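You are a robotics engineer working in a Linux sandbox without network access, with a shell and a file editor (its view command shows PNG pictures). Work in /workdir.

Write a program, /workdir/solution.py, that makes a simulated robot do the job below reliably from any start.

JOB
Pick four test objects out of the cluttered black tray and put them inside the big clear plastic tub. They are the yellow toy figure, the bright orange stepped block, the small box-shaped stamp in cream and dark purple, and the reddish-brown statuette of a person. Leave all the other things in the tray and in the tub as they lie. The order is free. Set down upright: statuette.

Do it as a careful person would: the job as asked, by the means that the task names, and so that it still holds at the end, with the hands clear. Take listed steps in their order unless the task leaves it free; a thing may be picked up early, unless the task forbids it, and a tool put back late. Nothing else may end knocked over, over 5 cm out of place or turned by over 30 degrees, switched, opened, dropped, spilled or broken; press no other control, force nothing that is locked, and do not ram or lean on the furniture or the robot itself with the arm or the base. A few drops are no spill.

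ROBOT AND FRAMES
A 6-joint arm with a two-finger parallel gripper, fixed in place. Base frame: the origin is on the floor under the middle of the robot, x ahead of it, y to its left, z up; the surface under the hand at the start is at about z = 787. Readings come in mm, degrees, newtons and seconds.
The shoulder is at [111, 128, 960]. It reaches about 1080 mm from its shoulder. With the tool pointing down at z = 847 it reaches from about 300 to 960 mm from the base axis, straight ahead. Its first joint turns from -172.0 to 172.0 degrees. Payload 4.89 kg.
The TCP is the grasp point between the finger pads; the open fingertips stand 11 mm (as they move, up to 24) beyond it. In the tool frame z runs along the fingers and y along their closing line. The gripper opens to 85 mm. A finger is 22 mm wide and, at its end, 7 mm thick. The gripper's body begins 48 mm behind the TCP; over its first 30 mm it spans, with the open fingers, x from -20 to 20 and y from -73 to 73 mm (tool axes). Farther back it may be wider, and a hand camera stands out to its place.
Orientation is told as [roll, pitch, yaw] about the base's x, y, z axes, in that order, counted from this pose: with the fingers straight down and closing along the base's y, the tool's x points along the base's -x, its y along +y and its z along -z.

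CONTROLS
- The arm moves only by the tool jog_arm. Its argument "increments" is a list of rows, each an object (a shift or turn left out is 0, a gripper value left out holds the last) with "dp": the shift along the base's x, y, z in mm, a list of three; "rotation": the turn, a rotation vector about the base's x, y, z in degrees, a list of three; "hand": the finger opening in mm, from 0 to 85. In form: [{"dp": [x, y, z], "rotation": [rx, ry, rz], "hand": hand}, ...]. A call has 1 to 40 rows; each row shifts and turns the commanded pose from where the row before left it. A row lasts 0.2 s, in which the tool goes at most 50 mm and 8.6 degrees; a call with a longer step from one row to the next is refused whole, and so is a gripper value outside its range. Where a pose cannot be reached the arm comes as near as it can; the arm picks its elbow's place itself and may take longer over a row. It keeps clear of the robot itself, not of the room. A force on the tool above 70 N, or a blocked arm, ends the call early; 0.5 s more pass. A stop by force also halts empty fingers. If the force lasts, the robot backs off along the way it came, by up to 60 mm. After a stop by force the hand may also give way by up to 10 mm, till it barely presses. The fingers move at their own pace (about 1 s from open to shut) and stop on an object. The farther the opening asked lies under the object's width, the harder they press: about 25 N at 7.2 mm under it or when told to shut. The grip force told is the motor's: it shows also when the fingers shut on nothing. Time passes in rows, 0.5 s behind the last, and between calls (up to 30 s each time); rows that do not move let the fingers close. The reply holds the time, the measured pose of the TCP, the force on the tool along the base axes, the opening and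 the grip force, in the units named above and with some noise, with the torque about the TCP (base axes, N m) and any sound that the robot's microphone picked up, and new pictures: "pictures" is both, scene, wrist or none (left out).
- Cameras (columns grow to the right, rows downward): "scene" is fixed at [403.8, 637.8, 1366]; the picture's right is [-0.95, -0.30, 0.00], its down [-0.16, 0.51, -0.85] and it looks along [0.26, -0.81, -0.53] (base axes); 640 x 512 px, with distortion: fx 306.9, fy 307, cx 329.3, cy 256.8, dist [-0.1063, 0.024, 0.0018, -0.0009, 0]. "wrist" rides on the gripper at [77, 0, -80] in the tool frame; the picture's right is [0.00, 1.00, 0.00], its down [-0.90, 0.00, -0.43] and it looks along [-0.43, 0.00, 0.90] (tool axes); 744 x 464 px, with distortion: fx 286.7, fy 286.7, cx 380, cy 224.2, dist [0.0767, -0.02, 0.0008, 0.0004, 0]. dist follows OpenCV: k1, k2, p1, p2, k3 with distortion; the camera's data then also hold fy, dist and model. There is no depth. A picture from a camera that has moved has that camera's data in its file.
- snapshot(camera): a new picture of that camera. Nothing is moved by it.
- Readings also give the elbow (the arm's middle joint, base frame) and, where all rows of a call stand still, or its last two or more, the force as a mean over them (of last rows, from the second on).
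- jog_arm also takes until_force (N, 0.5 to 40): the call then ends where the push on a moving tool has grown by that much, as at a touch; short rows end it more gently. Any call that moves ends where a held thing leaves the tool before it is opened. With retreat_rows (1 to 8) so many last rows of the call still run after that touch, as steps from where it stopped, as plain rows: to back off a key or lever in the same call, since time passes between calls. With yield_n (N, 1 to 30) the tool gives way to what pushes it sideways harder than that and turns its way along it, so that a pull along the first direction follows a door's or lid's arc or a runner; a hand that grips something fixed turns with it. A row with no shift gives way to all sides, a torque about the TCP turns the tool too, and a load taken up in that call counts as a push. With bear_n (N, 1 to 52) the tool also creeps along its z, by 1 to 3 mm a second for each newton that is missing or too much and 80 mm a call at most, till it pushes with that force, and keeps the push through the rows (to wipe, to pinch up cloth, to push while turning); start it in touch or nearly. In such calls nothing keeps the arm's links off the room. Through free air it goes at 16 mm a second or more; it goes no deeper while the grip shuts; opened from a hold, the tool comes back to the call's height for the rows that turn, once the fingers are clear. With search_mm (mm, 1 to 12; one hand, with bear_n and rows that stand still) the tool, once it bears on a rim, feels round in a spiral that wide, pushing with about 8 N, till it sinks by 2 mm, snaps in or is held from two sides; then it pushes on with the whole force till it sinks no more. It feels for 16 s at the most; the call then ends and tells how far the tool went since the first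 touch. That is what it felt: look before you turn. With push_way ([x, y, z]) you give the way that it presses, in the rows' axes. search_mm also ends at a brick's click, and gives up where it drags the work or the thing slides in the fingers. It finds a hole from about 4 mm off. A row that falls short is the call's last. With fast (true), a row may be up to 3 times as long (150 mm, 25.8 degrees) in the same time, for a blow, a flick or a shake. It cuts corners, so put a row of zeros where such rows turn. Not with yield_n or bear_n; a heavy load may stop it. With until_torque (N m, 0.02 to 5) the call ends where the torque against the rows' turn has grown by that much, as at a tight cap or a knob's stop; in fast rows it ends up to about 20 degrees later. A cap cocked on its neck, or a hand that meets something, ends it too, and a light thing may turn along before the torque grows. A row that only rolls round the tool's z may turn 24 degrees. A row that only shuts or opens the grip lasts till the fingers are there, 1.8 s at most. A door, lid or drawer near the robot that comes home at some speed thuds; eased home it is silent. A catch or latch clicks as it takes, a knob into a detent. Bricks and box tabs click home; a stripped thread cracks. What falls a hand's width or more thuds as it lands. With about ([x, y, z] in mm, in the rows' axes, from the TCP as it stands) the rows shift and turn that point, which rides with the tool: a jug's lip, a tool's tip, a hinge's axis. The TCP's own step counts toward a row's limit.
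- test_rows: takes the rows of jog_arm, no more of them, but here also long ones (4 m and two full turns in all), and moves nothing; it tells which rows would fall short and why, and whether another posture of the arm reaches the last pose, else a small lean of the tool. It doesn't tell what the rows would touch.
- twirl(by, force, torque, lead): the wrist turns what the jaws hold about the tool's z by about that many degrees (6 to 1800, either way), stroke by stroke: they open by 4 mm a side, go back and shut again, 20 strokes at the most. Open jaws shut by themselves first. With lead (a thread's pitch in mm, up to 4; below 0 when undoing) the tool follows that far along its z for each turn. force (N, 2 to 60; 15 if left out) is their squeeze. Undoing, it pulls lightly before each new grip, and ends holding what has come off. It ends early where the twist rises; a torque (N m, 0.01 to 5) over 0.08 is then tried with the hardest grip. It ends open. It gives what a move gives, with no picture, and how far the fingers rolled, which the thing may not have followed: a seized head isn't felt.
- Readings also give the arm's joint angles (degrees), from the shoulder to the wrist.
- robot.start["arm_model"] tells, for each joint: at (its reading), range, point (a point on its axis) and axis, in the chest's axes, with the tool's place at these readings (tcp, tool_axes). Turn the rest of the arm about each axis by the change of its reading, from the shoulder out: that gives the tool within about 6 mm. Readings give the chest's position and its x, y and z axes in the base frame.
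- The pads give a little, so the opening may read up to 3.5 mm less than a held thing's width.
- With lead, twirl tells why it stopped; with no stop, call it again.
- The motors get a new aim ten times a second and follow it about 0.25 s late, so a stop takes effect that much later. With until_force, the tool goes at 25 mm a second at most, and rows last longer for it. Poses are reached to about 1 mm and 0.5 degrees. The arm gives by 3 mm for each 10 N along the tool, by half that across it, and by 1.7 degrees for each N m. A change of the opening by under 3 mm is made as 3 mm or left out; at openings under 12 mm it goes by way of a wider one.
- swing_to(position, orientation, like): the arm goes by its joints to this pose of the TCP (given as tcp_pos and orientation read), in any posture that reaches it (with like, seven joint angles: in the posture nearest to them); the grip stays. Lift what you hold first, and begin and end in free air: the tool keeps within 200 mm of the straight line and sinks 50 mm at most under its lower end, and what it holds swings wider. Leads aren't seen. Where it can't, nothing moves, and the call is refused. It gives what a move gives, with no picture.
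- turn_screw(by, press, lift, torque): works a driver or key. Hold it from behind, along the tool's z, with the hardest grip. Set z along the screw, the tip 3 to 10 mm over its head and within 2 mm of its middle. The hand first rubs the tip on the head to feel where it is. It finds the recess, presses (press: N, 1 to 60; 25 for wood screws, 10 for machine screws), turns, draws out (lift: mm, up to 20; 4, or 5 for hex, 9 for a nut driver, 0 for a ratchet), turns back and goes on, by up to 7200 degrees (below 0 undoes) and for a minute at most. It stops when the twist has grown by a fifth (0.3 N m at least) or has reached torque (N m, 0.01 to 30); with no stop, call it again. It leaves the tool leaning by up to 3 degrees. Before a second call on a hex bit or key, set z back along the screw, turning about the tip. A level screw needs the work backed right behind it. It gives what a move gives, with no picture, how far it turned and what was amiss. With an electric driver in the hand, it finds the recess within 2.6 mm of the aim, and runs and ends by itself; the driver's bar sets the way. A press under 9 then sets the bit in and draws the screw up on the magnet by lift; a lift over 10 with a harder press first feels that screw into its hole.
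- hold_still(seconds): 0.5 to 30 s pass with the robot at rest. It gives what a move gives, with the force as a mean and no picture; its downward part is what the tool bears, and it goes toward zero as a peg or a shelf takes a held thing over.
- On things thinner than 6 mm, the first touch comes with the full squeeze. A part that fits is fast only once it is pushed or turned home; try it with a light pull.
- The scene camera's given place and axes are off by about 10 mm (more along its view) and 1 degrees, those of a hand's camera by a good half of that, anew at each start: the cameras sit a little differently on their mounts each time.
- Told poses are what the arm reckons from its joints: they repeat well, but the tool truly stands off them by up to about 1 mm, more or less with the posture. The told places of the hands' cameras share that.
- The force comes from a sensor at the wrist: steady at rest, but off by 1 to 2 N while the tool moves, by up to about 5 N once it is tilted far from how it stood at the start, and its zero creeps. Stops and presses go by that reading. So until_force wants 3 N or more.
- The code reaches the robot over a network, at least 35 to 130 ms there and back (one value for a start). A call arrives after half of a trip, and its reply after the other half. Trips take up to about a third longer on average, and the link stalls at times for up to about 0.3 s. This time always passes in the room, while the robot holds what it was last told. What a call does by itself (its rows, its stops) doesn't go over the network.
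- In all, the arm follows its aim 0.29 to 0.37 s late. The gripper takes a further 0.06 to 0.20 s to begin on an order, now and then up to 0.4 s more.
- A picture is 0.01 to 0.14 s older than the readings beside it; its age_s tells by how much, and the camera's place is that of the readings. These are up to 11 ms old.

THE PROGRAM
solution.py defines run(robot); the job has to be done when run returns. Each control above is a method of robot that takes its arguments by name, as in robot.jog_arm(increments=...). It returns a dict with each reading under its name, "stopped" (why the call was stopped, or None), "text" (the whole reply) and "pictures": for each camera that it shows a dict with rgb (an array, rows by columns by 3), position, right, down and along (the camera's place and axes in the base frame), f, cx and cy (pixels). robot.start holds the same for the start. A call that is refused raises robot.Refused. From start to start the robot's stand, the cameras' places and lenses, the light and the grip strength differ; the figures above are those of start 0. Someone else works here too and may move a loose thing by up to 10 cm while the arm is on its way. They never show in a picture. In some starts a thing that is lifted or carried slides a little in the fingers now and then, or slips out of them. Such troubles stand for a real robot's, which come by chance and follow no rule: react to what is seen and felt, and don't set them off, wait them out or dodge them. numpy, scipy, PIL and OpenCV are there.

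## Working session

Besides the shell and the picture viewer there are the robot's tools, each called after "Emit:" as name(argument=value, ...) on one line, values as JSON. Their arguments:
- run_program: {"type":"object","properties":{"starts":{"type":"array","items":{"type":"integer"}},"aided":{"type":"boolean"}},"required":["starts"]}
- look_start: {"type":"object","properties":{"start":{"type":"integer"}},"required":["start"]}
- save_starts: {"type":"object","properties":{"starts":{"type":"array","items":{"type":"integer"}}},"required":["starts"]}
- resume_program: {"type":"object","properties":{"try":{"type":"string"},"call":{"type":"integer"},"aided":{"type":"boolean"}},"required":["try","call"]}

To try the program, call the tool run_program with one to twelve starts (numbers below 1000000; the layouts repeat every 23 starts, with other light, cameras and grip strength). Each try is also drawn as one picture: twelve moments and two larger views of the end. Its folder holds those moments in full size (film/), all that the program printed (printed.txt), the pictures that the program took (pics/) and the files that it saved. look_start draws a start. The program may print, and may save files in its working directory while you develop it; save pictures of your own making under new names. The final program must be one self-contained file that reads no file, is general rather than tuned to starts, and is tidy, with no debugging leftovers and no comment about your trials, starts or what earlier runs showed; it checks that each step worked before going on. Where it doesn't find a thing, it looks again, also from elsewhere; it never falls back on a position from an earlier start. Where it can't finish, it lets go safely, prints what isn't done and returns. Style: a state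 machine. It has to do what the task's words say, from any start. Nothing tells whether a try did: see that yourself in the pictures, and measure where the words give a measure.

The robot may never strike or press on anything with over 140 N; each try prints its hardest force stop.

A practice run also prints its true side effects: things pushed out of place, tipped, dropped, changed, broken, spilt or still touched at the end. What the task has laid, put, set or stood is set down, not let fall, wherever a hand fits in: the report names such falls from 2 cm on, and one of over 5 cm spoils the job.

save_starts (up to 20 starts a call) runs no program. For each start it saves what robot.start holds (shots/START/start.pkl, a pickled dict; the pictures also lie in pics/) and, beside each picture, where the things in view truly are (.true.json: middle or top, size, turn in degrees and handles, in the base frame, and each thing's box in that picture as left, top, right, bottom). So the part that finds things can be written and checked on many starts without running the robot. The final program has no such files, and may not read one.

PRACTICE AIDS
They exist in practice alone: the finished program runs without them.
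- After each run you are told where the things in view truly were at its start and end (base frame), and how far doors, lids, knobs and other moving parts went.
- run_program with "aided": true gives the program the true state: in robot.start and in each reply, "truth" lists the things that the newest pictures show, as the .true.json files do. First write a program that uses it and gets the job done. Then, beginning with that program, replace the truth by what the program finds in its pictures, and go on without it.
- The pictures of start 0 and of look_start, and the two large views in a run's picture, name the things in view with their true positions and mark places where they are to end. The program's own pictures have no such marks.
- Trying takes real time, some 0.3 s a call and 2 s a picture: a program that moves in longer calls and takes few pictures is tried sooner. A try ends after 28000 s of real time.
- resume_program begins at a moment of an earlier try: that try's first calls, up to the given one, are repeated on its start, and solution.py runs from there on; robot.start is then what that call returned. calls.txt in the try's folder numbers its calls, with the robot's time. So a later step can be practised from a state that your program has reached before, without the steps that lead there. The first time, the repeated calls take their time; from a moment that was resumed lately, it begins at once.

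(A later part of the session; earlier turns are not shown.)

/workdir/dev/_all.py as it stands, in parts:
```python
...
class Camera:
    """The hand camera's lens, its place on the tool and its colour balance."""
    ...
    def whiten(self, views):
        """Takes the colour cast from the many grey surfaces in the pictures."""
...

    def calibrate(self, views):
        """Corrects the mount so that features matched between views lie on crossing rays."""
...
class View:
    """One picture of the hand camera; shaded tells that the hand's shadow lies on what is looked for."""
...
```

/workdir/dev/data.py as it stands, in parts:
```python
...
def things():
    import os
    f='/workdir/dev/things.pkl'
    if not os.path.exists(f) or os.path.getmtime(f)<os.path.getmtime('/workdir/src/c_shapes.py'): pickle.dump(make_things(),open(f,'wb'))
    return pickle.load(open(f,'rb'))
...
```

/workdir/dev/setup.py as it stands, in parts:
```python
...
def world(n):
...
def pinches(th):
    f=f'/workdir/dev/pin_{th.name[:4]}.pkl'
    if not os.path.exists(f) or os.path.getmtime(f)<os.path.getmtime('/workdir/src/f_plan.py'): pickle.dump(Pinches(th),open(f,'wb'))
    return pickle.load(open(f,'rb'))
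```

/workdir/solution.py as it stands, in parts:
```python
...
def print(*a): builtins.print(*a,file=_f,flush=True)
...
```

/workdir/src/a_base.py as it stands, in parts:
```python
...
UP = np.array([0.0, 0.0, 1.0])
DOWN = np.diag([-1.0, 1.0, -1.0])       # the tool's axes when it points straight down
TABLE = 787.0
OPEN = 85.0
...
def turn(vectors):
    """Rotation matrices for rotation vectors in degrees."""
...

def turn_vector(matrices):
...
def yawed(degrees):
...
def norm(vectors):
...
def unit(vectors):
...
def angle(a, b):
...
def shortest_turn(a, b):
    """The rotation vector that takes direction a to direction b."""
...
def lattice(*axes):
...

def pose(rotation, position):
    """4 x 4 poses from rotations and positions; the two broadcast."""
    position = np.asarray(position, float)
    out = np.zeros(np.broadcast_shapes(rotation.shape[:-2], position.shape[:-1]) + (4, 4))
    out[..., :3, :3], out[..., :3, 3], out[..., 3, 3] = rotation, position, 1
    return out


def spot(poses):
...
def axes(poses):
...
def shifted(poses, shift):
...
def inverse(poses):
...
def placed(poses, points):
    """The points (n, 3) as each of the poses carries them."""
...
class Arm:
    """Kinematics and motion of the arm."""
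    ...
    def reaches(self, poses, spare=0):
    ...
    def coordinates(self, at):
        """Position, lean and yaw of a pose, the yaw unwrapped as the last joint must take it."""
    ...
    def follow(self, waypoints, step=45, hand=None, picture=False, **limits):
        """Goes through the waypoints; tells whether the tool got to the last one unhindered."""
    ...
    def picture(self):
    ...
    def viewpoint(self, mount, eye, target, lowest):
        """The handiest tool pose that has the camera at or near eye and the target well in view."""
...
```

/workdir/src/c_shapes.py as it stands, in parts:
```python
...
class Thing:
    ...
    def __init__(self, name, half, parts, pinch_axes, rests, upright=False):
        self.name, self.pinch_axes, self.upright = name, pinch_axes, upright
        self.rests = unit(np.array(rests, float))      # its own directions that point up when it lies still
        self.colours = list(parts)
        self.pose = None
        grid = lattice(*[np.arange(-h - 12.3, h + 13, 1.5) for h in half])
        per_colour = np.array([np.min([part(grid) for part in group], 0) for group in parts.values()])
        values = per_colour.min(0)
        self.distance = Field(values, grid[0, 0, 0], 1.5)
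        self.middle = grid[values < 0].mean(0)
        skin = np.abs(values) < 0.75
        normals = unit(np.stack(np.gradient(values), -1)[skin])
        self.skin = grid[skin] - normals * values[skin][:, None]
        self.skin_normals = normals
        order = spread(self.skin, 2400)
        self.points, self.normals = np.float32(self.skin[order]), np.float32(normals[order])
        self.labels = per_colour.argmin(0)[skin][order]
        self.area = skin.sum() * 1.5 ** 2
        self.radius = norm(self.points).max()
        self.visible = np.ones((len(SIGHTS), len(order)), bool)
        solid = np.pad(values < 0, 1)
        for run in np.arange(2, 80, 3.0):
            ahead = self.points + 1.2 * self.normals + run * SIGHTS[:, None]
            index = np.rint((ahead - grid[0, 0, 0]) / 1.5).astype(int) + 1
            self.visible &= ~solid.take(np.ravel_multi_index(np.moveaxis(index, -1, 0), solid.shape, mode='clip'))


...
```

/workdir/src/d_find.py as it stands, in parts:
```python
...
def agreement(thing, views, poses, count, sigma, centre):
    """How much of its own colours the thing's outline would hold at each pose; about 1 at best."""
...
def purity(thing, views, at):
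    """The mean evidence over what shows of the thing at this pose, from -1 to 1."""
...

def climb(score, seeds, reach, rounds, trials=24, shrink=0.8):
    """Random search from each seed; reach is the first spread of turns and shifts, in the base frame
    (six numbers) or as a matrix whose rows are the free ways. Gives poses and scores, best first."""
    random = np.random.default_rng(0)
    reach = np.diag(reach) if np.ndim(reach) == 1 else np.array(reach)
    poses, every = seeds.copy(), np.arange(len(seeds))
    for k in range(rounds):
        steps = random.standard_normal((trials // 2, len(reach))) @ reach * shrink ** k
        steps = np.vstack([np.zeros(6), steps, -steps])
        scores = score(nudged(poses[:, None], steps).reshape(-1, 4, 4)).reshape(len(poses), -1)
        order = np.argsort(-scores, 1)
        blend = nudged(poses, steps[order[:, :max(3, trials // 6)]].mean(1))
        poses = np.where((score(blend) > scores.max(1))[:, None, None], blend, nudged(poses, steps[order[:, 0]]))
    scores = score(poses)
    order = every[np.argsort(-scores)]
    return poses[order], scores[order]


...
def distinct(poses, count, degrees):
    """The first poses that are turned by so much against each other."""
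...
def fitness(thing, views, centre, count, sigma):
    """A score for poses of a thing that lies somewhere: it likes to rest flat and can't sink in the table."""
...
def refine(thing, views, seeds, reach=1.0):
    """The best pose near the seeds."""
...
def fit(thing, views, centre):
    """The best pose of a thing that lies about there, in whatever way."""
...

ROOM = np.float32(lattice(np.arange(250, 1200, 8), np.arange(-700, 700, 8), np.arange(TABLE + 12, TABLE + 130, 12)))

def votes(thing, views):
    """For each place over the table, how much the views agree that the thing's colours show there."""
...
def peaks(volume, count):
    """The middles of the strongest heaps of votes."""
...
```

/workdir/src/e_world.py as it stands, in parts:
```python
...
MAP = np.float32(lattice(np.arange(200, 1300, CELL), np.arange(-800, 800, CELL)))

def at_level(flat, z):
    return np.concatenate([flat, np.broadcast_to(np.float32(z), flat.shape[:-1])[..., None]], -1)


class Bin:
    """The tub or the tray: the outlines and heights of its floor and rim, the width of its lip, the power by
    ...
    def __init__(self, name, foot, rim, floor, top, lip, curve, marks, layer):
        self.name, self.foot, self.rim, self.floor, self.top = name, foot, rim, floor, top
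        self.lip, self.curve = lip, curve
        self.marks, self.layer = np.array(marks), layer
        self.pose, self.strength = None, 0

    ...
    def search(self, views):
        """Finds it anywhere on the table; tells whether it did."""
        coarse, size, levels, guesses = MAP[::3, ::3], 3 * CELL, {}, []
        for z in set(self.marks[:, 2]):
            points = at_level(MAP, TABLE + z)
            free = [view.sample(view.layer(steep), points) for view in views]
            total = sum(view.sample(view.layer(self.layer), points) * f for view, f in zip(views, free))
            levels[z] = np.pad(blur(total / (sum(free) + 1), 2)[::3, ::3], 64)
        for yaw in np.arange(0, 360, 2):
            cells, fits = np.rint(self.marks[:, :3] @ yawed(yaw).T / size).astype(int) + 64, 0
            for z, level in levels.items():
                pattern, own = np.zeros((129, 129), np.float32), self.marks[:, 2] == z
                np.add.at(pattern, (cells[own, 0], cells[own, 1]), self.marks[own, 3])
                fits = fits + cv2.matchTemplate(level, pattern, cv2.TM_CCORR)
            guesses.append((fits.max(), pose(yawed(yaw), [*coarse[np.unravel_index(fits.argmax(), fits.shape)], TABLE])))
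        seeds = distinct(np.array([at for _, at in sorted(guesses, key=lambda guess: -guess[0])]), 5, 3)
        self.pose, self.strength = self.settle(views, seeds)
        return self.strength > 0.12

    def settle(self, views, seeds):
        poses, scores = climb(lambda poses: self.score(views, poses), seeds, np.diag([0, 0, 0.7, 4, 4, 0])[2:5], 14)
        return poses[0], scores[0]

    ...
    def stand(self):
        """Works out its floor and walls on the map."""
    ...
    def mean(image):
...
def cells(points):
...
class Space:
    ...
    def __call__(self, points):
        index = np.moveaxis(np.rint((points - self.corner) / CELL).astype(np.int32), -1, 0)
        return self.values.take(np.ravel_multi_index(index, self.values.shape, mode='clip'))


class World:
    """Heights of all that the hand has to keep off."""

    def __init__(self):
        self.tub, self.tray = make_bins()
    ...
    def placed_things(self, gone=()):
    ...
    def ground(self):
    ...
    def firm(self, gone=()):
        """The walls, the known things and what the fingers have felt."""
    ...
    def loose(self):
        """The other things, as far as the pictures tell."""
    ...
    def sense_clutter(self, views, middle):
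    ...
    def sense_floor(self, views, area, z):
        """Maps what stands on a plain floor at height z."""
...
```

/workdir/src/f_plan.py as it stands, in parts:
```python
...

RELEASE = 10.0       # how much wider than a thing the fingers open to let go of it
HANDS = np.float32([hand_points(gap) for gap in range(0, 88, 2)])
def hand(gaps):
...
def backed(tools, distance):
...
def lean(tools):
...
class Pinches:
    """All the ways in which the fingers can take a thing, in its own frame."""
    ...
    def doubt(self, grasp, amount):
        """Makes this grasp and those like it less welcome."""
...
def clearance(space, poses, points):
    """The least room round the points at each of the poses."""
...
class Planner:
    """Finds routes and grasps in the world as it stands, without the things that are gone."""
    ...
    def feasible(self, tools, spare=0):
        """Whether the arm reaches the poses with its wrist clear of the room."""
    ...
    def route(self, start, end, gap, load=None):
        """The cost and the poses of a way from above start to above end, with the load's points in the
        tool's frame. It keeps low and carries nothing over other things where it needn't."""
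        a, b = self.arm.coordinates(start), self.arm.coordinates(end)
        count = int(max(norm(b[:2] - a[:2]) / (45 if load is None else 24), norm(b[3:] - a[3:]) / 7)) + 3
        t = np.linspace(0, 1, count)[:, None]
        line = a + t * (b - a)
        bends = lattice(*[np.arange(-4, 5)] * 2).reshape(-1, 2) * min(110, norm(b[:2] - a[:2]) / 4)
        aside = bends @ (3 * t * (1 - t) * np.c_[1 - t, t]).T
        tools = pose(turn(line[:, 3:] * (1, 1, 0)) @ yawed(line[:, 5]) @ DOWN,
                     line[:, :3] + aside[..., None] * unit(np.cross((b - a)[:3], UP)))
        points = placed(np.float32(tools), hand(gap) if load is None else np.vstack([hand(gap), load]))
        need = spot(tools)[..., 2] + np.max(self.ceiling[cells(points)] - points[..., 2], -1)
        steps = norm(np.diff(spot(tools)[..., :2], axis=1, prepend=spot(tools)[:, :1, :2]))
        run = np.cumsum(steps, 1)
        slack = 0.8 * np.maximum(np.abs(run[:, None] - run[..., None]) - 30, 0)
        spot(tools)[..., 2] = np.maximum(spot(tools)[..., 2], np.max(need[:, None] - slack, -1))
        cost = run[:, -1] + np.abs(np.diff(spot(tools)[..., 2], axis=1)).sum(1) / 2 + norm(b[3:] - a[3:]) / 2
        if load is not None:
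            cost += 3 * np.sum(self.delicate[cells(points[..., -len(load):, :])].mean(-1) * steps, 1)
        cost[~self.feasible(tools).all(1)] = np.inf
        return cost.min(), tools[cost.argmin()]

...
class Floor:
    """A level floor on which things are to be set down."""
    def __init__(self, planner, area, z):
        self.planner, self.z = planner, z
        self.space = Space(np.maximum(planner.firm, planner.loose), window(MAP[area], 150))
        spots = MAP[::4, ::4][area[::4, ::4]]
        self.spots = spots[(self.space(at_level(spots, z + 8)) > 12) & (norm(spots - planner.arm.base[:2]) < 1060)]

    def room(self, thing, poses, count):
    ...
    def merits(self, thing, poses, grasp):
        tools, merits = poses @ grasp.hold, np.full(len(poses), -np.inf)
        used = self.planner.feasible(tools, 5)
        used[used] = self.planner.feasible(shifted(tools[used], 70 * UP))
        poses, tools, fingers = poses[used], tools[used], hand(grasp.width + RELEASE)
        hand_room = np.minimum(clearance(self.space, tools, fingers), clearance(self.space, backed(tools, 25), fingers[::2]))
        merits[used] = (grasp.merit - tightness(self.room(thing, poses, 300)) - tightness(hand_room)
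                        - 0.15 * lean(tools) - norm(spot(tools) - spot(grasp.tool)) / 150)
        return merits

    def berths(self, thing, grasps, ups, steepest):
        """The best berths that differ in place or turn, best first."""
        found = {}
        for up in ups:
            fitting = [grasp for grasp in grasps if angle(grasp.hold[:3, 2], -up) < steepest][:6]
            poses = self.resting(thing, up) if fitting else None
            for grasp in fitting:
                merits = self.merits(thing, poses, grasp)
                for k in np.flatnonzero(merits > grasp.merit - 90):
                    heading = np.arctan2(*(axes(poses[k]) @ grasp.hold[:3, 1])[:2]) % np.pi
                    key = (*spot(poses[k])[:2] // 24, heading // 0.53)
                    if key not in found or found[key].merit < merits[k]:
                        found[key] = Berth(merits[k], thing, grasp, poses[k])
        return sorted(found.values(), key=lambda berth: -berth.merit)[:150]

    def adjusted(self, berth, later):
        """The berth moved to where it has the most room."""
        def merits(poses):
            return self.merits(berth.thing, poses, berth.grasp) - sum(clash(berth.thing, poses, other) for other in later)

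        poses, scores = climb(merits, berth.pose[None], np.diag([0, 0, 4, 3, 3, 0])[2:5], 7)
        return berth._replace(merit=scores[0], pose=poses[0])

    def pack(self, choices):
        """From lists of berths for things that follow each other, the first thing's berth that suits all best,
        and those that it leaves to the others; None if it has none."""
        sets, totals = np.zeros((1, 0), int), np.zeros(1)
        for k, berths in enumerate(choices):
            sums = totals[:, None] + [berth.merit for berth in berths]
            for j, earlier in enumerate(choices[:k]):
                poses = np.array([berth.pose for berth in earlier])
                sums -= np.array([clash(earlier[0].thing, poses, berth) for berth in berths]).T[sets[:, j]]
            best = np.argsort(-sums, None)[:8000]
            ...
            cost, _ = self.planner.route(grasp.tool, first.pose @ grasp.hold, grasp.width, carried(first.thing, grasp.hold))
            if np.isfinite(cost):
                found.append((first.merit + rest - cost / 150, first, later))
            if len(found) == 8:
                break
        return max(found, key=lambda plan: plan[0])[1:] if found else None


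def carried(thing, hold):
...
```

View /workdir/dev/t.png

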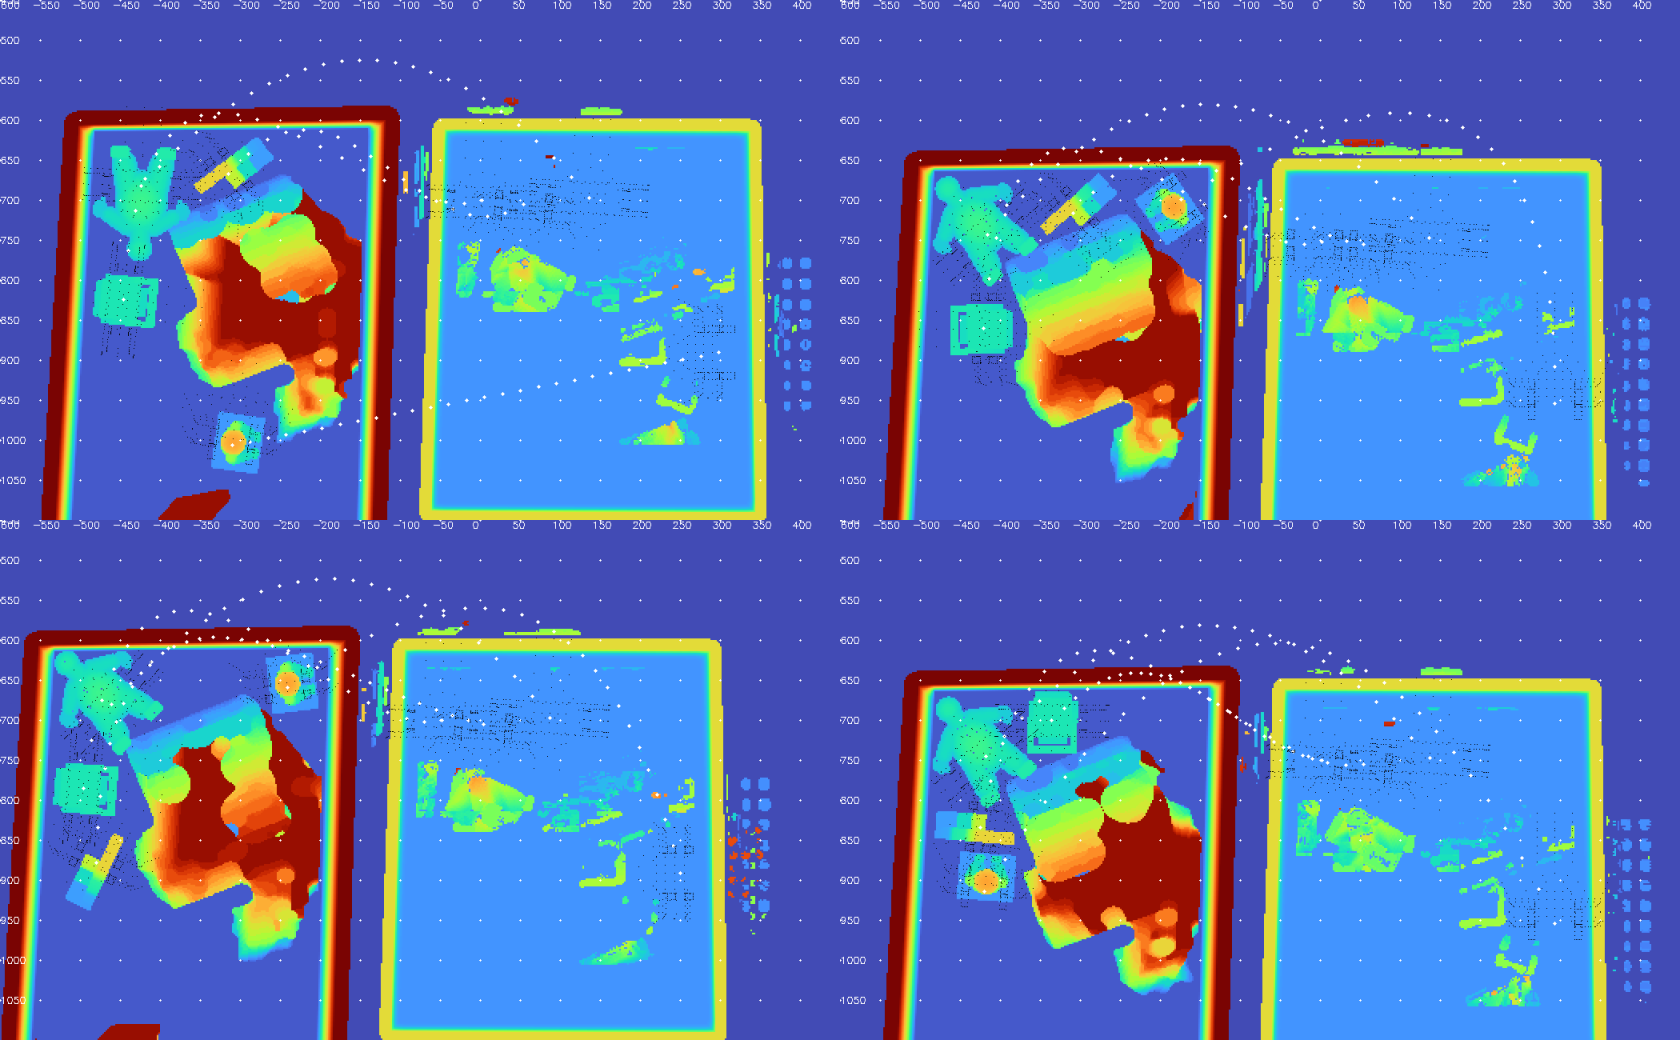

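```bash
cd /workdir; python - <<'E'
p='src/f_plan.py';s=open(p).read()
s=s.replace("        cost[~self.feasible(tools).all(1)] = np.inf\n","        cost += BARRED * np.sum(~self.feasible(tools), 1)\n")
s=s.replace("cost += 3 * np.sum(self.delicate","cost += 4 * np.sum(self.delicate")
s=s.replace("            if np.isfinite(cost):\n                found.append((first.merit + rest - cost / 150, first, later))","            if cost < BARRED:\n                found.append((first.merit + rest - cost / 150, first, later))")
s=s.replace("RELEASE = 10.0 ","BARRED = 1e5         # the cost of a pose on a route that the arm can't take\nRELEASE = 10.0 ")
s=s.replace("- 0.15 * lean(tools) - norm(spot(tools) - spot(grasp.tool)) / 150)","- 0.15 * lean(tools) - norm(spot(tools) - spot(grasp.tool)) / 150\n                        - np.maximum(norm(spot(tools) - self.planner.arm.base) - 800, 0) / 25)")
s=s.replace("np.diag([0, 0, 4, 3, 3, 0])[2:5], 7)","np.diag([0, 0, 5, 4, 4, 0])[2:5], 8, 40)")
s=s.replace("        self.planner, self.z = planner, z\n","        self.planner, self.z = planner, z\n")
open(p,'w').write(s)
p='src/c_shapes.py';s=open(p).read()
s=s.replace("        self.skin_normals = normals\n","").replace("        self.area = skin.sum() * 1.5 ** 2\n","")
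s=s.replace("        self.colours = list(parts)\n        self.pose = None\n","        self.ends = self.rests[:1] if upright else self.rests\n        self.colours = list(parts)\n        self.pose = self.pinches = None\n")
s=s.replace('''mode='clip'))


def make_things''','''mode='clip'))

    def centre(self):
        return placed(self.pose, self.middle[None])[0]


def make_things''')
open(p,'w').write(s)
p='src/d_find.py';s=open(p).read()
s=s.replace('''ROOM = np.float32''','''LEVEL = np.eye(6)[2:5]       # the ways in which a thing can move on a floor


def seated(thing, views, at, floor):
    """The pose made exact if the thing lies flat, and if it lies on the floor at this height."""
    rest = thing.rests[angle(thing.rests, at[2, :3]).argmin()]
    if angle(rest, at[2, :3]) > 9:
        return at
    flat, z = pose(axes(at) @ turn(shortest_turn(rest, at[2, :3])), spot(at)), floor - np.min(thing.skin @ rest)
    flat[2, 3] = z if abs(z - at[2, 3]) < 7 else at[2, 3] - 1.5
    score = fitness(thing, views, spot(at), 2400, 1)
    poses, scores = climb(score, flat[None], 1.5 * LEVEL, 8)
    return poses[0] if scores[0] > 0.85 * score(at[None])[0] else at


def displacement(thing, view):
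    """How far from its last place the thing shows in this one view."""
    score = fitness(thing, [view], thing.centre(), 700, 1.5)
    seeds = shifted(thing.pose, at_level(lattice(*[np.arange(-60, 61, 12)] * 2).reshape(-1, 2), 0))
    here = climb(score, thing.pose[None], 1.5 * LEVEL, 4)[1][0]
    poses, scores = climb(score, seeds[np.argsort(-score(seeds))[:5]], [[6], [5], [5]] * LEVEL, 8)
    if here <= 0:
        return np.inf
    moves = norm(placed(poses[0], thing.points[:50]) - placed(thing.pose, thing.points[:50]))
    return moves.mean() if scores[0] > 1.15 * here else 0


def in_hand(thing, view, tool, grasp):
    """The tool's pose in the thing's frame, as the thing now sits between the pads."""
    expected = tool @ inverse(grasp.hold)
    pivot, (across, closing, ahead) = placed(expected, grasp.patch[None])[0], axes(tool).T
    swings = turn(np.outer(np.arange(-60, 61, 10), closing))
    seeds = pose(swings @ axes(expected), pivot + swings @ (spot(expected) - pivot))
    seeds = shifted(seeds[:, None], -np.outer(np.arange(-6, 37, 6), UP)).reshape(-1, 4, 4)
    probes = placed(expected, thing.points[:20])

    def score(poses):
        moves = norm(placed(poses, thing.points[:20]) - probes).mean(1)
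        return agreement(thing, [view], poses, 900, 1.5, pivot) - 0.002 * moves

    play = 1 + abs(view.gap - grasp.width) / 4
    ways = [np.r_[4 * closing, 0, 0, 0], np.r_[0, 0, 0, 2 * across], np.r_[0, 0, 0, 3 * ahead],
            np.r_[0, 0, 0, 0.4 * play * closing], np.r_[0.5 * play * across, 0, 0, 0], np.r_[0.5 * play * ahead, 0, 0, 0]]
    poses, scores = climb(score, seeds[np.argsort(-score(seeds))[:4]], ways, 10)
    return inverse(poses[0]) @ tool if scores[0] > score(expected[None])[0] + 0.015 else grasp.hold


ROOM = np.float32''')
open(p,'w').write(s)
p='src/e_world.py';s=open(p).read()
s=s.replace("np.diag([0, 0, 0.7, 4, 4, 0])[2:5], 14)","[[0.7], [4], [4]] * LEVEL, 14)")
s=s.replace('''def at_level(flat, z):
    return np.concatenate([flat, np.broadcast_to(np.float32(z), flat.shape[:-1])[..., None]], -1)


''','')
open(p,'w').write(s)
p='src/a_base.py';s=open(p).read()
s=s.replace('''def pose(rotation''','''def at_level(flat, z):
    return np.concatenate([flat, np.broadcast_to(np.float32(z), flat.shape[:-1])[..., None]], -1)


def pose(rotation''')
open(p,'w').write(s)
p='src/f_plan.py';s=open(p).read()
s=s.replace("np.diag([0, 0, 5, 4, 4, 0])[2:5], 8, 40)","[[5], [4], [4]] * LEVEL, 8, 40)")
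s=s.replace("        return max(found, key=lambda plan: plan[0])[1:] if found else None","        return max(found, key=lambda plan: plan[0])[1:] if found else (None, [])")
open(p,'w').write(s)
E
cat > src/g_job.py <<'E'


# ---------------------------------------------------------------- the job

# x, y, z, pitch and yaw of the tool for a look over the whole table
OVERVIEW = [(600, -300, 1130, 0, 0), (600, 0, 1150, 20, 0), (650, 300, 1100, -15, 0),
            (740, 330, 1080, 0, -70), (760, 0, 1080, 15, 0), (720, -380, 1080, 0, 60)]
# the camera's place and what it looks at, from the middle of the tub's floor
TUB_VIEWS = [((-270, 130, 300), (-140, 0, 0)), ((-30, 200, 320), (-70, 0, 0)), ((50, 0, 320), (-20, -30, 0)),
             ((-30, -210, 300), (-60, -40, 0)), ((-150, -90, 300), (-150, -60, 0)), ((-270, -130, 300), (-140, -40, 0)),
             ((-160, 150, 300), (-160, 110, 0))]
# the camera's place, from a thing
CLOSE_VIEWS = [(0, -140, 220), (-140, 0, 220), (0, 140, 220), (60, 0, 225)]
PATIENCE = 14        # visits to one state for one thing


class Job:
    """The state machine: each state is a method that returns the next one."""

    def __init__(self, robot):
        self.arm = Arm(robot)
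        self.camera = Camera(robot.start['pictures']['wrist'], self.arm.at)
        self.world = World()
        self.tub, self.tray = self.world.tub, self.world.tray
        for thing in self.world.things:
            thing.pinches = Pinches(thing)
        self.queue, self.done, self.fallen = list(self.world.things), [], set()
        self.decoys, self.guesses, self.visits = {}, [], collections.Counter()
        self.thing = self.floor = self.berth = self.origin = None
        self.later, self.searches = [], 0
        self.holding, self.tub_known, self.table_known = False, False, False

    def run(self):
        state = self.survey
        while state:
            self.visits[self.thing, state] += 1
            if self.visits[self.thing, state] > PATIENCE and state in (self.inspect, self.search):
                state = self.give_up
            state = state()

    # ------------------------------------------------------------ moving and looking

    def travel(self, goal, hand=None, picture=False):
        """Rises and goes to above the goal, clear of everything; tells whether it got there."""
        gone, load = ([self.thing], carried(self.thing, self.berth.grasp.hold)) if self.holding else ([], None)
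        gap = self.arm.gap if hand is None else max(hand, self.arm.gap)
        _, route = Planner(self.arm, self.world, gone).route(self.arm.at, goal, gap, load)
        if route[0, 2, 3] > self.arm.at[2, 3] + 10 and not self.arm.follow(route[:1], 25 if self.holding else 45):
            return False
        return self.arm.follow(route[1:], 30 if self.holding else 48, hand, picture)

    def view(self, shaded=False):
        return View(self.camera, self.arm.picture(), self.arm.gap, shaded)

    def overview(self, variant):
        views = []
        for x, y, z, pitch, yaw in OVERVIEW:
            tool = pose(yawed(yaw + 35 * variant) @ turn([0, pitch, 0]) @ DOWN, [x - 110 * variant, y * (1 + variant / 6), z])
            if self.arm.reaches(tool):
                if self.tub.heights is None:
                    self.arm.follow([tool], hand=OPEN, picture=True)
                else:
                    self.travel(tool, OPEN, picture=True)
                views.append(self.view())
        return views

    def look(self, sights):
        """Views for pairs of the camera's place and its target."""
        views = []
        for eye, target in sights:
            tool = self.arm.viewpoint(self.camera.mount, eye, target, TABLE + self.tub.top + 42)
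            if tool is not None:
                self.travel(tool, OPEN, picture=True)
                views.append(self.view())
        return views

    def look_round(self, middle, turned=0):
        offsets = CLOSE_VIEWS @ yawed(turned).T
        if norm(middle + offsets[-1] - spot(self.arm.at)) < norm(middle + offsets[0] - spot(self.arm.at)):
            offsets = offsets[::-1]
        return self.look([(middle + offset, middle) for offset in offsets])

    def look_into_tub(self):
        outward = self.tub.pose @ pose(yawed(180 * (self.tub.pose[0, 0] < 0)), [0, 0, 0])
        return self.look([placed(outward, np.array(sight)) for sight in TUB_VIEWS])

    def map_tub(self, views):
        self.tub.pose, _ = self.tub.settle(views, self.tub.pose[None])
        self.tub.stand()
        self.world.sense_floor(views[:len(TUB_VIEWS)], self.tub.depth > 3, TABLE + self.tub.floor)
        self.tub_known = True

    def locate(self, thing, views, near, radius):
        """Finds the thing's pose within the radius; tells whether the views show it there."""
        volume = votes(thing, views) * (norm(ROOM[..., :2] - near[:2]) < radius)
        fits = [fit(thing, views, peak) for peak in peaks(volume, 1 + (radius > 100))]
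        if thing.pose is not None:
            fits.append(refine(thing, views, thing.pose[None]))
        fits = [(at, score) for at, score in fits if convincing(thing, views, at, score)]
        if fits:
            at = max(fits, key=lambda found: found[1])[0]
            thing.pose = seated(thing, views, at, self.world.ground()[cells(placed(at, thing.middle[None])[0])])
        forget(views)
        return bool(fits)

    def in_order(self, thing):
        """Whether the thing is inside the tub, and upright if it has to be."""
        points = placed(thing.pose, thing.points)
        return (self.tub.inside(points).min() > -25 and thing.centre()[2] < TABLE + self.tub.top - 20
                and not (thing.upright and angle(thing.pose[:3, 2], UP) > 12))

    def still_holds(self):
        if self.arm.reply['stopped'] or abs(self.arm.gap - self.berth.grasp.width) > 4:
            self.arm.grip(0)
        self.holding = self.arm.gap > 5
        return self.holding

    def feel_hold(self):
        """Sees how the thing sits in the hand and notes that in the berth."""
        grasp = self.berth.grasp
        hold = in_hand(self.thing, self.view(shaded=True), self.arm.at, grasp)
        width = grasp.width if abs(self.arm.gap - grasp.width) < 4 else self.arm.gap + 1
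        self.berth = self.berth._replace(grasp=grasp._replace(tool=self.arm.at, hold=hold, width=width))

    def withdraw(self):
        self.arm.follow([backed(self.arm.at, 45)], 12)

    # ------------------------------------------------------------ states

    def survey(self):
        """Finds the tub, the tray and the four things, and maps what lies in the tub."""
        views = [self.view()]
        for variant in range(3):
            views += self.overview(variant)
            self.camera.whiten(views)
            self.camera.calibrate(views)
            if self.tub.search(views) and self.tray.search(views):
                break
        else:
            print('The tub and the tray were not both found.')
            return self.finish
        self.tub.stand()
        self.tray.stand()
        forget(views, everything=True)
        close = self.look_into_tub()
        self.camera.calibrate(views + close)
        self.tray.pose, _ = self.tray.settle(views, self.tray.pose[None])
        self.tray.stand()
        for thing in self.queue:
            self.decoys[thing] = votes(thing, views)
            for peak in peaks(self.decoys[thing] * (self.tray.inside(ROOM) > -10), 1):
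                nearest = sorted(views, key=lambda view: norm(spot(view.eye) - peak))[:4]
                thing.pose, _ = fit(thing, nearest, peak)
                self.decoys[thing] *= norm(ROOM[..., :2] - peak[:2]) > thing.radius + 25
                forget(views)
        forget(views, everything=True)
        self.map_tub(close)
        return self.choose

    def choose(self):
        if not self.queue:
            return self.review
        self.thing, self.searches = self.queue[0], 0
        self.guesses = [] if self.thing.pose is None else [self.thing.centre()]
        return self.inspect

    def search(self):
        """Looks over the whole table for a thing that isn't where it was expected."""
        if self.searches == 3:
            return self.give_up
        volume = votes(self.thing, self.overview(self.searches))
        self.guesses = peaks(volume - 1.5 * ndimage.maximum_filter(self.decoys[self.thing], 3), 3)
        self.searches += 1
        return self.inspect

    def inspect(self):
        """Takes a close look at the thing, at the other things near it and at what else is in the way."""
        if not self.guesses:
            self.thing.pose = None
            return self.search
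        thing, guess = self.thing, self.guesses.pop(0)
        views = self.look_round(guess, 25 * (self.visits[thing, self.inspect] % 3 - 1))
        if len(views) < 3 or not self.locate(thing, views, guess, 220):
            return self.inspect
        self.guesses, self.searches = [thing.centre()], 0
        if norm(thing.centre() - guess) > 70:
            return self.inspect
        for other in self.world.placed_things([thing]):
            if norm(other.centre() - thing.centre()) < 170:
                self.locate(other, views, other.centre(), 100)
        self.world.sense_clutter(views, thing.centre())
        return self.plan

    def plan(self):
        """Chooses a grasp and a berth: in the tub, or on the table if the thing has to be taken anew."""
        thing = self.thing
        if not self.tub_known:
            self.map_tub(self.look_into_tub())
        planner = Planner(self.arm, self.world, [thing])
        grasps = planner.grasps(thing, 66)
        self.plan_for_tub(planner, grasps)
        if grasps and (self.berth is None or self.berth.merit < -40):
            self.plan_for_table(grasps)
        if self.berth is None:
            return self.put_off
        self.origin = thing.pose
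        return self.approach

    def plan_for_tub(self, planner, grasps):
        self.floor = Floor(planner, self.tub.depth > 0, TABLE + self.tub.floor)
        choices = [self.floor.berths(self.thing, grasps, self.thing.ends)]
        self.berth, self.later = None, []
        if choices[0]:
            for k, other in enumerate(self.queue[1:], 2):
                if other.pose is not None:
                    likely = Planner(self.arm, self.world, self.queue[:k]).grasps(other, 40)
                    choices.append(self.floor.berths(other, likely, other.ends))
            self.berth, self.later = self.floor.pack([berths for berths in choices if berths])

    def plan_for_table(self, grasps):
        """Looks for a berth on the bare table from which the thing can be taken in a better way."""
        thing, radius = self.thing, norm(MAP - self.arm.base[:2])
        area = ((self.tub.depth < -70) & (self.tub.depth > -290) & (self.tray.depth < -200)
                & (radius > 400) & (radius < 650))
        if not self.table_known and not self.holding:
            self.world.sense_floor(self.look_round(at_level(MAP[area].mean(0), TABLE + 60)), area, TABLE)
            self.table_known = True
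        planner = Planner(self.arm, self.world, [thing])
        floor, lying = Floor(planner, area, TABLE), thing.pose
        best = -np.inf if self.berth is None else self.berth.merit + 30
        for ups in (thing.ends, thing.rests[len(thing.ends):]):
            berths = floor.berths(thing, grasps, ups)
            for at in distinct(np.array([berth.pose for berth in berths]).reshape(-1, 4, 4), 8, 35):
                berth = next(berth for berth in berths if np.array_equal(berth.pose, at))
                thing.pose = at
                sequels = [grasp.merit - 0.5 * angle(grasp.hold[:3, 2], -thing.ends).min()
                           for grasp in planner.grasps(thing, 66)]
                merit = berth.merit + max(sequels, default=-np.inf) - 25
                cost, _ = planner.route(berth.grasp.tool, at @ berth.grasp.hold, berth.grasp.width,
                                        carried(thing, berth.grasp.hold))
                if merit > best and cost < BARRED:
                    best, self.floor, self.berth, self.later = merit, floor, berth, []
        thing.pose = lying

    def approach(self):
        """Brings the open fingers round the thing, as long as it stays where it was."""
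        thing, grasp = self.thing, self.berth.grasp
        above = backed(grasp.tool, 55)
        if not (self.travel(above, grasp.opening) and self.arm.follow([above], 20, picture=True)):
            thing.pinches.doubt(grasp, 15)
            return self.inspect
        if displacement(thing, self.view(shaded=True)) > 5:
            return self.inspect
        free = self.arm.follow([grasp.tool], 5, picture=True, until_force=4)
        moved = displacement(thing, self.view(shaded=True)) > 6
        if not moved and (free or norm(spot(self.arm.at) - spot(grasp.tool)) < 4):
            return self.grip
        if not moved:
            thing.pinches.doubt(grasp, 15)
        self.arm.follow([above], 12)
        return self.inspect

    def grip(self):
        grasp = self.berth.grasp
        self.arm.grip(0)
        if not -7 < self.arm.gap - grasp.width < 7:
            self.arm.grip(grasp.opening)
            self.withdraw()
            self.thing.pinches.doubt(grasp, 15)
            return self.inspect
        self.holding = True
        self.berth = self.berth._replace(grasp=grasp._replace(hold=inverse(self.thing.pose) @ self.arm.at))
        return self.lift

    def lift(self):
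        grasp = self.berth.grasp
        _, route = self.floor.planner.route(self.arm.at, self.berth.pose @ grasp.hold, grasp.width,
                                            carried(self.thing, grasp.hold))
        if self.arm.follow([shifted(self.arm.at, 24 * UP)], 8):
            self.arm.follow(route[:1], 20, picture=True)
        return self.aim

    def aim(self):
        """Suits the berth to how the thing sits in the hand now."""
        if not self.still_holds():
            return self.recover
        planned = self.berth.merit
        self.feel_hold()
        self.berth = self.floor.adjusted(self.berth, self.later)
        if self.berth.merit < planned - 25:
            kept = self.floor, self.berth, self.later
            self.plan_for_tub(self.floor.planner, [self.berth.grasp])
            if self.berth is None and np.isfinite(kept[1].merit):
                self.floor, self.berth, self.later = kept
            elif self.berth is None:
                self.berth = kept[1]._replace(pose=self.origin)
                return self.put_back
        goal = self.berth.pose @ self.berth.grasp.hold
        near = norm((spot(goal) - spot(self.arm.at))[:2]) < 30 and norm(turn_vector(axes(goal) @ axes(self.arm.at).T)) < 20
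        if near or self.visits[self.thing, self.aim] > 3 * PATIENCE:
            return self.set_down
        return self.carry

    def carry(self):
        self.travel(self.berth.pose @ self.berth.grasp.hold, picture=True)
        return self.aim

    def put_back(self):
        self.thing.pinches.doubt(self.berth.grasp, 15)
        return self.set_down

    def set_down(self):
        """Lowers the thing till the floor bears it."""
        thing, arm = self.thing, self.arm
        floor = placed(self.berth.pose, thing.skin)[:, 2].min()
        self.travel(self.berth.pose @ self.berth.grasp.hold)
        aside = np.zeros(3)
        for _ in range(5):
            if not self.still_holds():
                return self.recover
            goal = shifted(self.berth.pose @ self.berth.grasp.hold, aside)
            height = arm.at[2, 3] - goal[2, 3]
            if height < 20 or arm.follow([shifted(goal, 16 * UP)], 5, until_force=4):
                arm.follow([shifted(goal, -14 * UP)], 3, until_force=4)
            push = np.array(arm.reply['contact_force']) * (1, 1, 0)
            if not self.still_holds():
                return self.recover
            if arm.at[2, 3] - goal[2, 3] > 5:
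                self.feel_hold()
            if placed(arm.at @ inverse(self.berth.grasp.hold), thing.skin)[:, 2].min() < floor + 10:
                break
            aside += 4 * unit(push)
            arm.follow([shifted(arm.at, 8 * UP + 4 * unit(push))], 8)
        return self.release

    def release(self):
        self.thing.pose = self.arm.at @ inverse(self.berth.grasp.hold)
        self.arm.grip(min(max(self.berth.grasp.width, self.arm.gap) + RELEASE, OPEN))
        self.holding = False
        self.fallen.discard(self.thing)
        self.withdraw()
        self.guesses = [self.thing.centre()]
        return self.verify if self.tub.inside(self.thing.centre()) > 0 else self.inspect

    def verify(self):
        thing = self.thing
        views = self.look_round(thing.centre())
        if not (self.locate(thing, views, thing.centre(), 100) and self.in_order(thing)):
            return self.inspect
        self.done.append(self.queue.pop(0))
        return self.choose

    def recover(self):
        """The thing has left the fingers: it is to be found and taken again, from wherever it lies."""
        fell_from = placed(self.arm.at @ inverse(self.berth.grasp.hold), self.thing.middle[None])[0]
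        self.thing.pinches.doubt(self.berth.grasp, 2)
        self.thing.pose = None
        self.fallen.add(self.thing)
        self.tub_known &= self.tub.inside(fell_from) < -80
        self.arm.follow([shifted(self.arm.at, 40 * UP)], 20)
        self.guesses = [at_level(fell_from[:2], TABLE + 35)]
        return self.inspect

    def put_off(self):
        """No plan was found: looks once more, then lets the other things go first."""
        count = self.visits[self.thing, self.put_off]
        if count > 3:
            return self.give_up
        if count % 2:
            self.tub_known = False
            return self.inspect
        self.queue.append(self.queue.pop(0))
        return self.choose

    def give_up(self):
        self.queue.pop(0)
        return self.choose

    def review(self):
        """A last look at all that was set down; what has been disturbed is done again."""
        self.thing = None
        if self.visits[None, self.review] < 3 and self.done:
            views = self.look_into_tub()
            for thing in self.done[:]:
                nearest = sorted(views, key=lambda view: norm(spot(view.eye) - thing.centre()))[:4]
                if not (self.locate(thing, nearest, thing.centre(), 100) and self.in_order(thing)):
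                    close = self.look_round(thing.centre())
                    if not (self.locate(thing, close, thing.centre(), 100) and self.in_order(thing)):
                        self.done.remove(thing)
                        self.queue.append(thing)
        return self.choose if self.queue else self.finish

    def finish(self):
        """Takes the hand out of the way and tells what isn't done."""
        if self.tub.heights is not None:
            self.travel(pose(DOWN, OVERVIEW[1][:3]))
        for thing in self.world.things:
            if thing not in self.done:
                inside = thing.pose is not None and self.tub.heights is not None and self.in_order(thing)
                print(f'Not done: the {thing.name} ' + ('fell into the tub and could not be taken again.'
                                                        if inside else 'was not set down in the tub.'))


def run(robot):
    Job(robot).run()
E
python - <<'E'
p='/workdir/src/d_find.py';s=open(p).read()
s=s.replace('''def climb(''','''def convincing(thing, views, at, score):
    return score > 0.1 and purity(thing, views, at) > 0.1


def forget(views, everything=False):
    """Frees the evidence that was worked out from the views, or all their layers."""
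    for view in views:
        view.layers = {key: layer for key, layer in view.layers.items() if callable(key) and not everything}


def climb(''')
open(p,'w').write(s)
p='/workdir/src/e_world.py';s=open(p).read()
s=s.replace("self.pose, self.strength = None, 0","self.pose = self.depth = self.heights = None")
s=s.replace("        self.pose, self.strength = self.settle(views, seeds)\n        return self.strength > 0.12","        self.pose, strength = self.settle(views, seeds)\n        return strength > 0.12")
open(p,'w').write(s)
p='/workdir/src/f_plan.py';s=open(p).read()
s=s.replace("def berths(self, thing, grasps, ups, steepest):","def berths(self, thing, grasps, ups):").replace("angle(grasp.hold[:3, 2], -up) < steepest][:6]","angle(grasp.hold[:3, 2], -up) < 52][:6]")
open(p,'w').write(s)
E
cat > dev/wrap.py <<'E'


# ==== development wrapper ====
import pickle, time, traceback, resource, builtins
np.set_printoptions(precision=1, suppress=True, linewidth=200)
_NAMES = {'orange': 'printed step block', 'yellow': 'toy figure', 'cream': 'self-inking stamp', 'reddish-brown': 'printed statuette'}
_S = dict(log=None, truth={}, replies=[], job=None, pics=0, events=[])
def _log(*a): builtins.print(*a, file=_S['log'], flush=True)
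def _vec(T): return np.r_[spot(T), turn_vector(axes(T))].round(1)
def _true(th):
    t = _S['truth'].get(_NAMES[th.name.split()[0]])
    return t and (t['centre'], t['yaw'], t['tilt'])
class _Robot:
    def __init__(s, r):
        s.r, s.start, s.Refused = r, r.start, r.Refused; s.keep(r.start, None)
    def keep(s, reply, k):
        for t in reply.get('truth', []):
            if 'size' in t: _S['truth'][t['name']] = t
        r = dict(reply); r['pictures'] = {c: {a: b for a, b in p.items() if a != 'rgb'} for c, p in reply['pictures'].items()}
        _S['replies'].append((k, r))
        if reply.get('stopped'): _log('     stop', len(_S['replies']) - 1, reply['stopped'][:70], reply['tcp_pos'], reply['contact_force'], 'gap', reply['finger_gap'])
        if 'thud' in reply.get('text', ''): _log('     THUD')
    def jog_arm(s, **k):
        r = s.r.jog_arm(**k); s.keep(r, k); return r
def _state(name):
    f = getattr(Job, name)
    def g(self):
        a = self.arm
        _log(f"{name:9s} {self.thing.name[-9:] if self.thing else ''} call {len(_S['replies']) - 1} t {a.reply['clock']} cpu {time.process_time():.0f} mem {resource.getrusage(0).ru_maxrss >> 10}", a.coordinates(a.at).round(), 'gap', a.gap)
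        _S['events'].append(name[:4] if name not in ('choose', 'aim', 'lift', 'carry', 'release', 'grip', 'plan', 'approach') else '')
        n = f(self)
        if name in ('plan', 'aim') and self.berth:
            b = self.berth; g_ = b.grasp
            _log(f'     grasp {g_.merit:.0f}', a.coordinates(g_.tool).round(), 'hold', _vec(g_.hold), f'w {g_.width:.0f} o {g_.opening:.0f} berth {b.merit:.0f}', a.coordinates(b.pose @ g_.hold).round(),
                 'room', self.floor.room(b.thing, b.pose[None], 900), clearance(self.floor.space, (b.pose @ g_.hold)[None], hand(g_.width + RELEASE)))
            if name == 'aim': _log('     held', _vec(a.at @ inverse(g_.hold)), 'true', _true(b.thing))
        if name == 'plan': pickle.dump(dict(firm=np.int16(self.world.firm()), loose=np.int16(self.world.loose()), poses=[t.pose for t in self.world.things], bins=[self.tub.pose, self.tray.pose], error=self.camera.error, balance=self.camera.balance), open(f"w{len(_S['replies']) - 1}.pkl", 'wb'))
        if name == 'survey':
            _log('     bins', _vec(self.tub.pose), _vec(self.tray.pose), 'cam', _vec(self.camera.error))
            for t in self.world.things: _log('     rough', t.name[-9:], t.pose is not None and _vec(t.pose), _true(t))
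        return n
    g.__name__ = name; setattr(Job, name, g)
for _n in [n for n in 'survey choose search inspect plan approach grip shift lift aim carry put_back set_down release verify recover put_off give_up review finish'.split() if hasattr(Job, n)]: _state(_n)
_conv, _disp, _loc = convincing, displacement, Job.locate
def convincing(thing, views, at, score):
    ok = _conv(thing, views, at, score); _log(f'       fit {thing.name[-9:]} score {score:.2f} purity {purity(thing, views, at):.2f}', _vec(at), ok); return ok
def displacement(thing, view):
    d = _disp(thing, view); _log(f'     displacement {d:.1f} purity {purity(thing, [view], thing.pose):.2f}', _true(thing)); return d
def _locate(self, thing, *a):
    ok = _loc(self, thing, *a); _log('     located', ok, thing.name[-9:], thing.pose is not None and _vec(thing.pose), 'true', _true(thing)); return ok
Job.locate = _locate
_run = run
def run(robot):
    _S['log'] = open('log.txt', 'w')
    try: _run(_Robot(robot))
    except Exception:
        _log(traceback.format_exc()); print('EXC', traceback.format_exc()[-300:])
    pickle.dump(_S['replies'], open('replies.pkl', 'wb'))
    print(' '.join(e for e in _S['events'] if e))
E
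cat > build.sh <<'E'
#!/bin/sh
cd /workdir
cat src/[a-z]_*.py > solution.py
[ "$1" = dev ] && cat dev/wrap.py >> solution.py
python -c "import ast;ast.parse(open('solution.py').read())" && wc -l solution.py
E
chmod +x build.sh; ./build.sh dev; cat runs/007_start15/calls.txt | head -5; ls runs/007_start15/pics | head; cd dev; python -c "
from data import *
import time
t=time.time();T=make_things();print(time.time()-t)"
```

```text
1705 solution.py
1 2.7 s jog_arm
2 5.2 s jog_arm
3 7.8 s jog_arm
4 11.3 s jog_arm
5 14.8 s jog_arm
000_scene.json
000_scene.png
000_wrist.json
000_wrist.png
001_wrist.json
001_wrist.png
002_wrist.json
002_wrist.png
004_wrist.json
004_wrist.png
9.003329277038574
```

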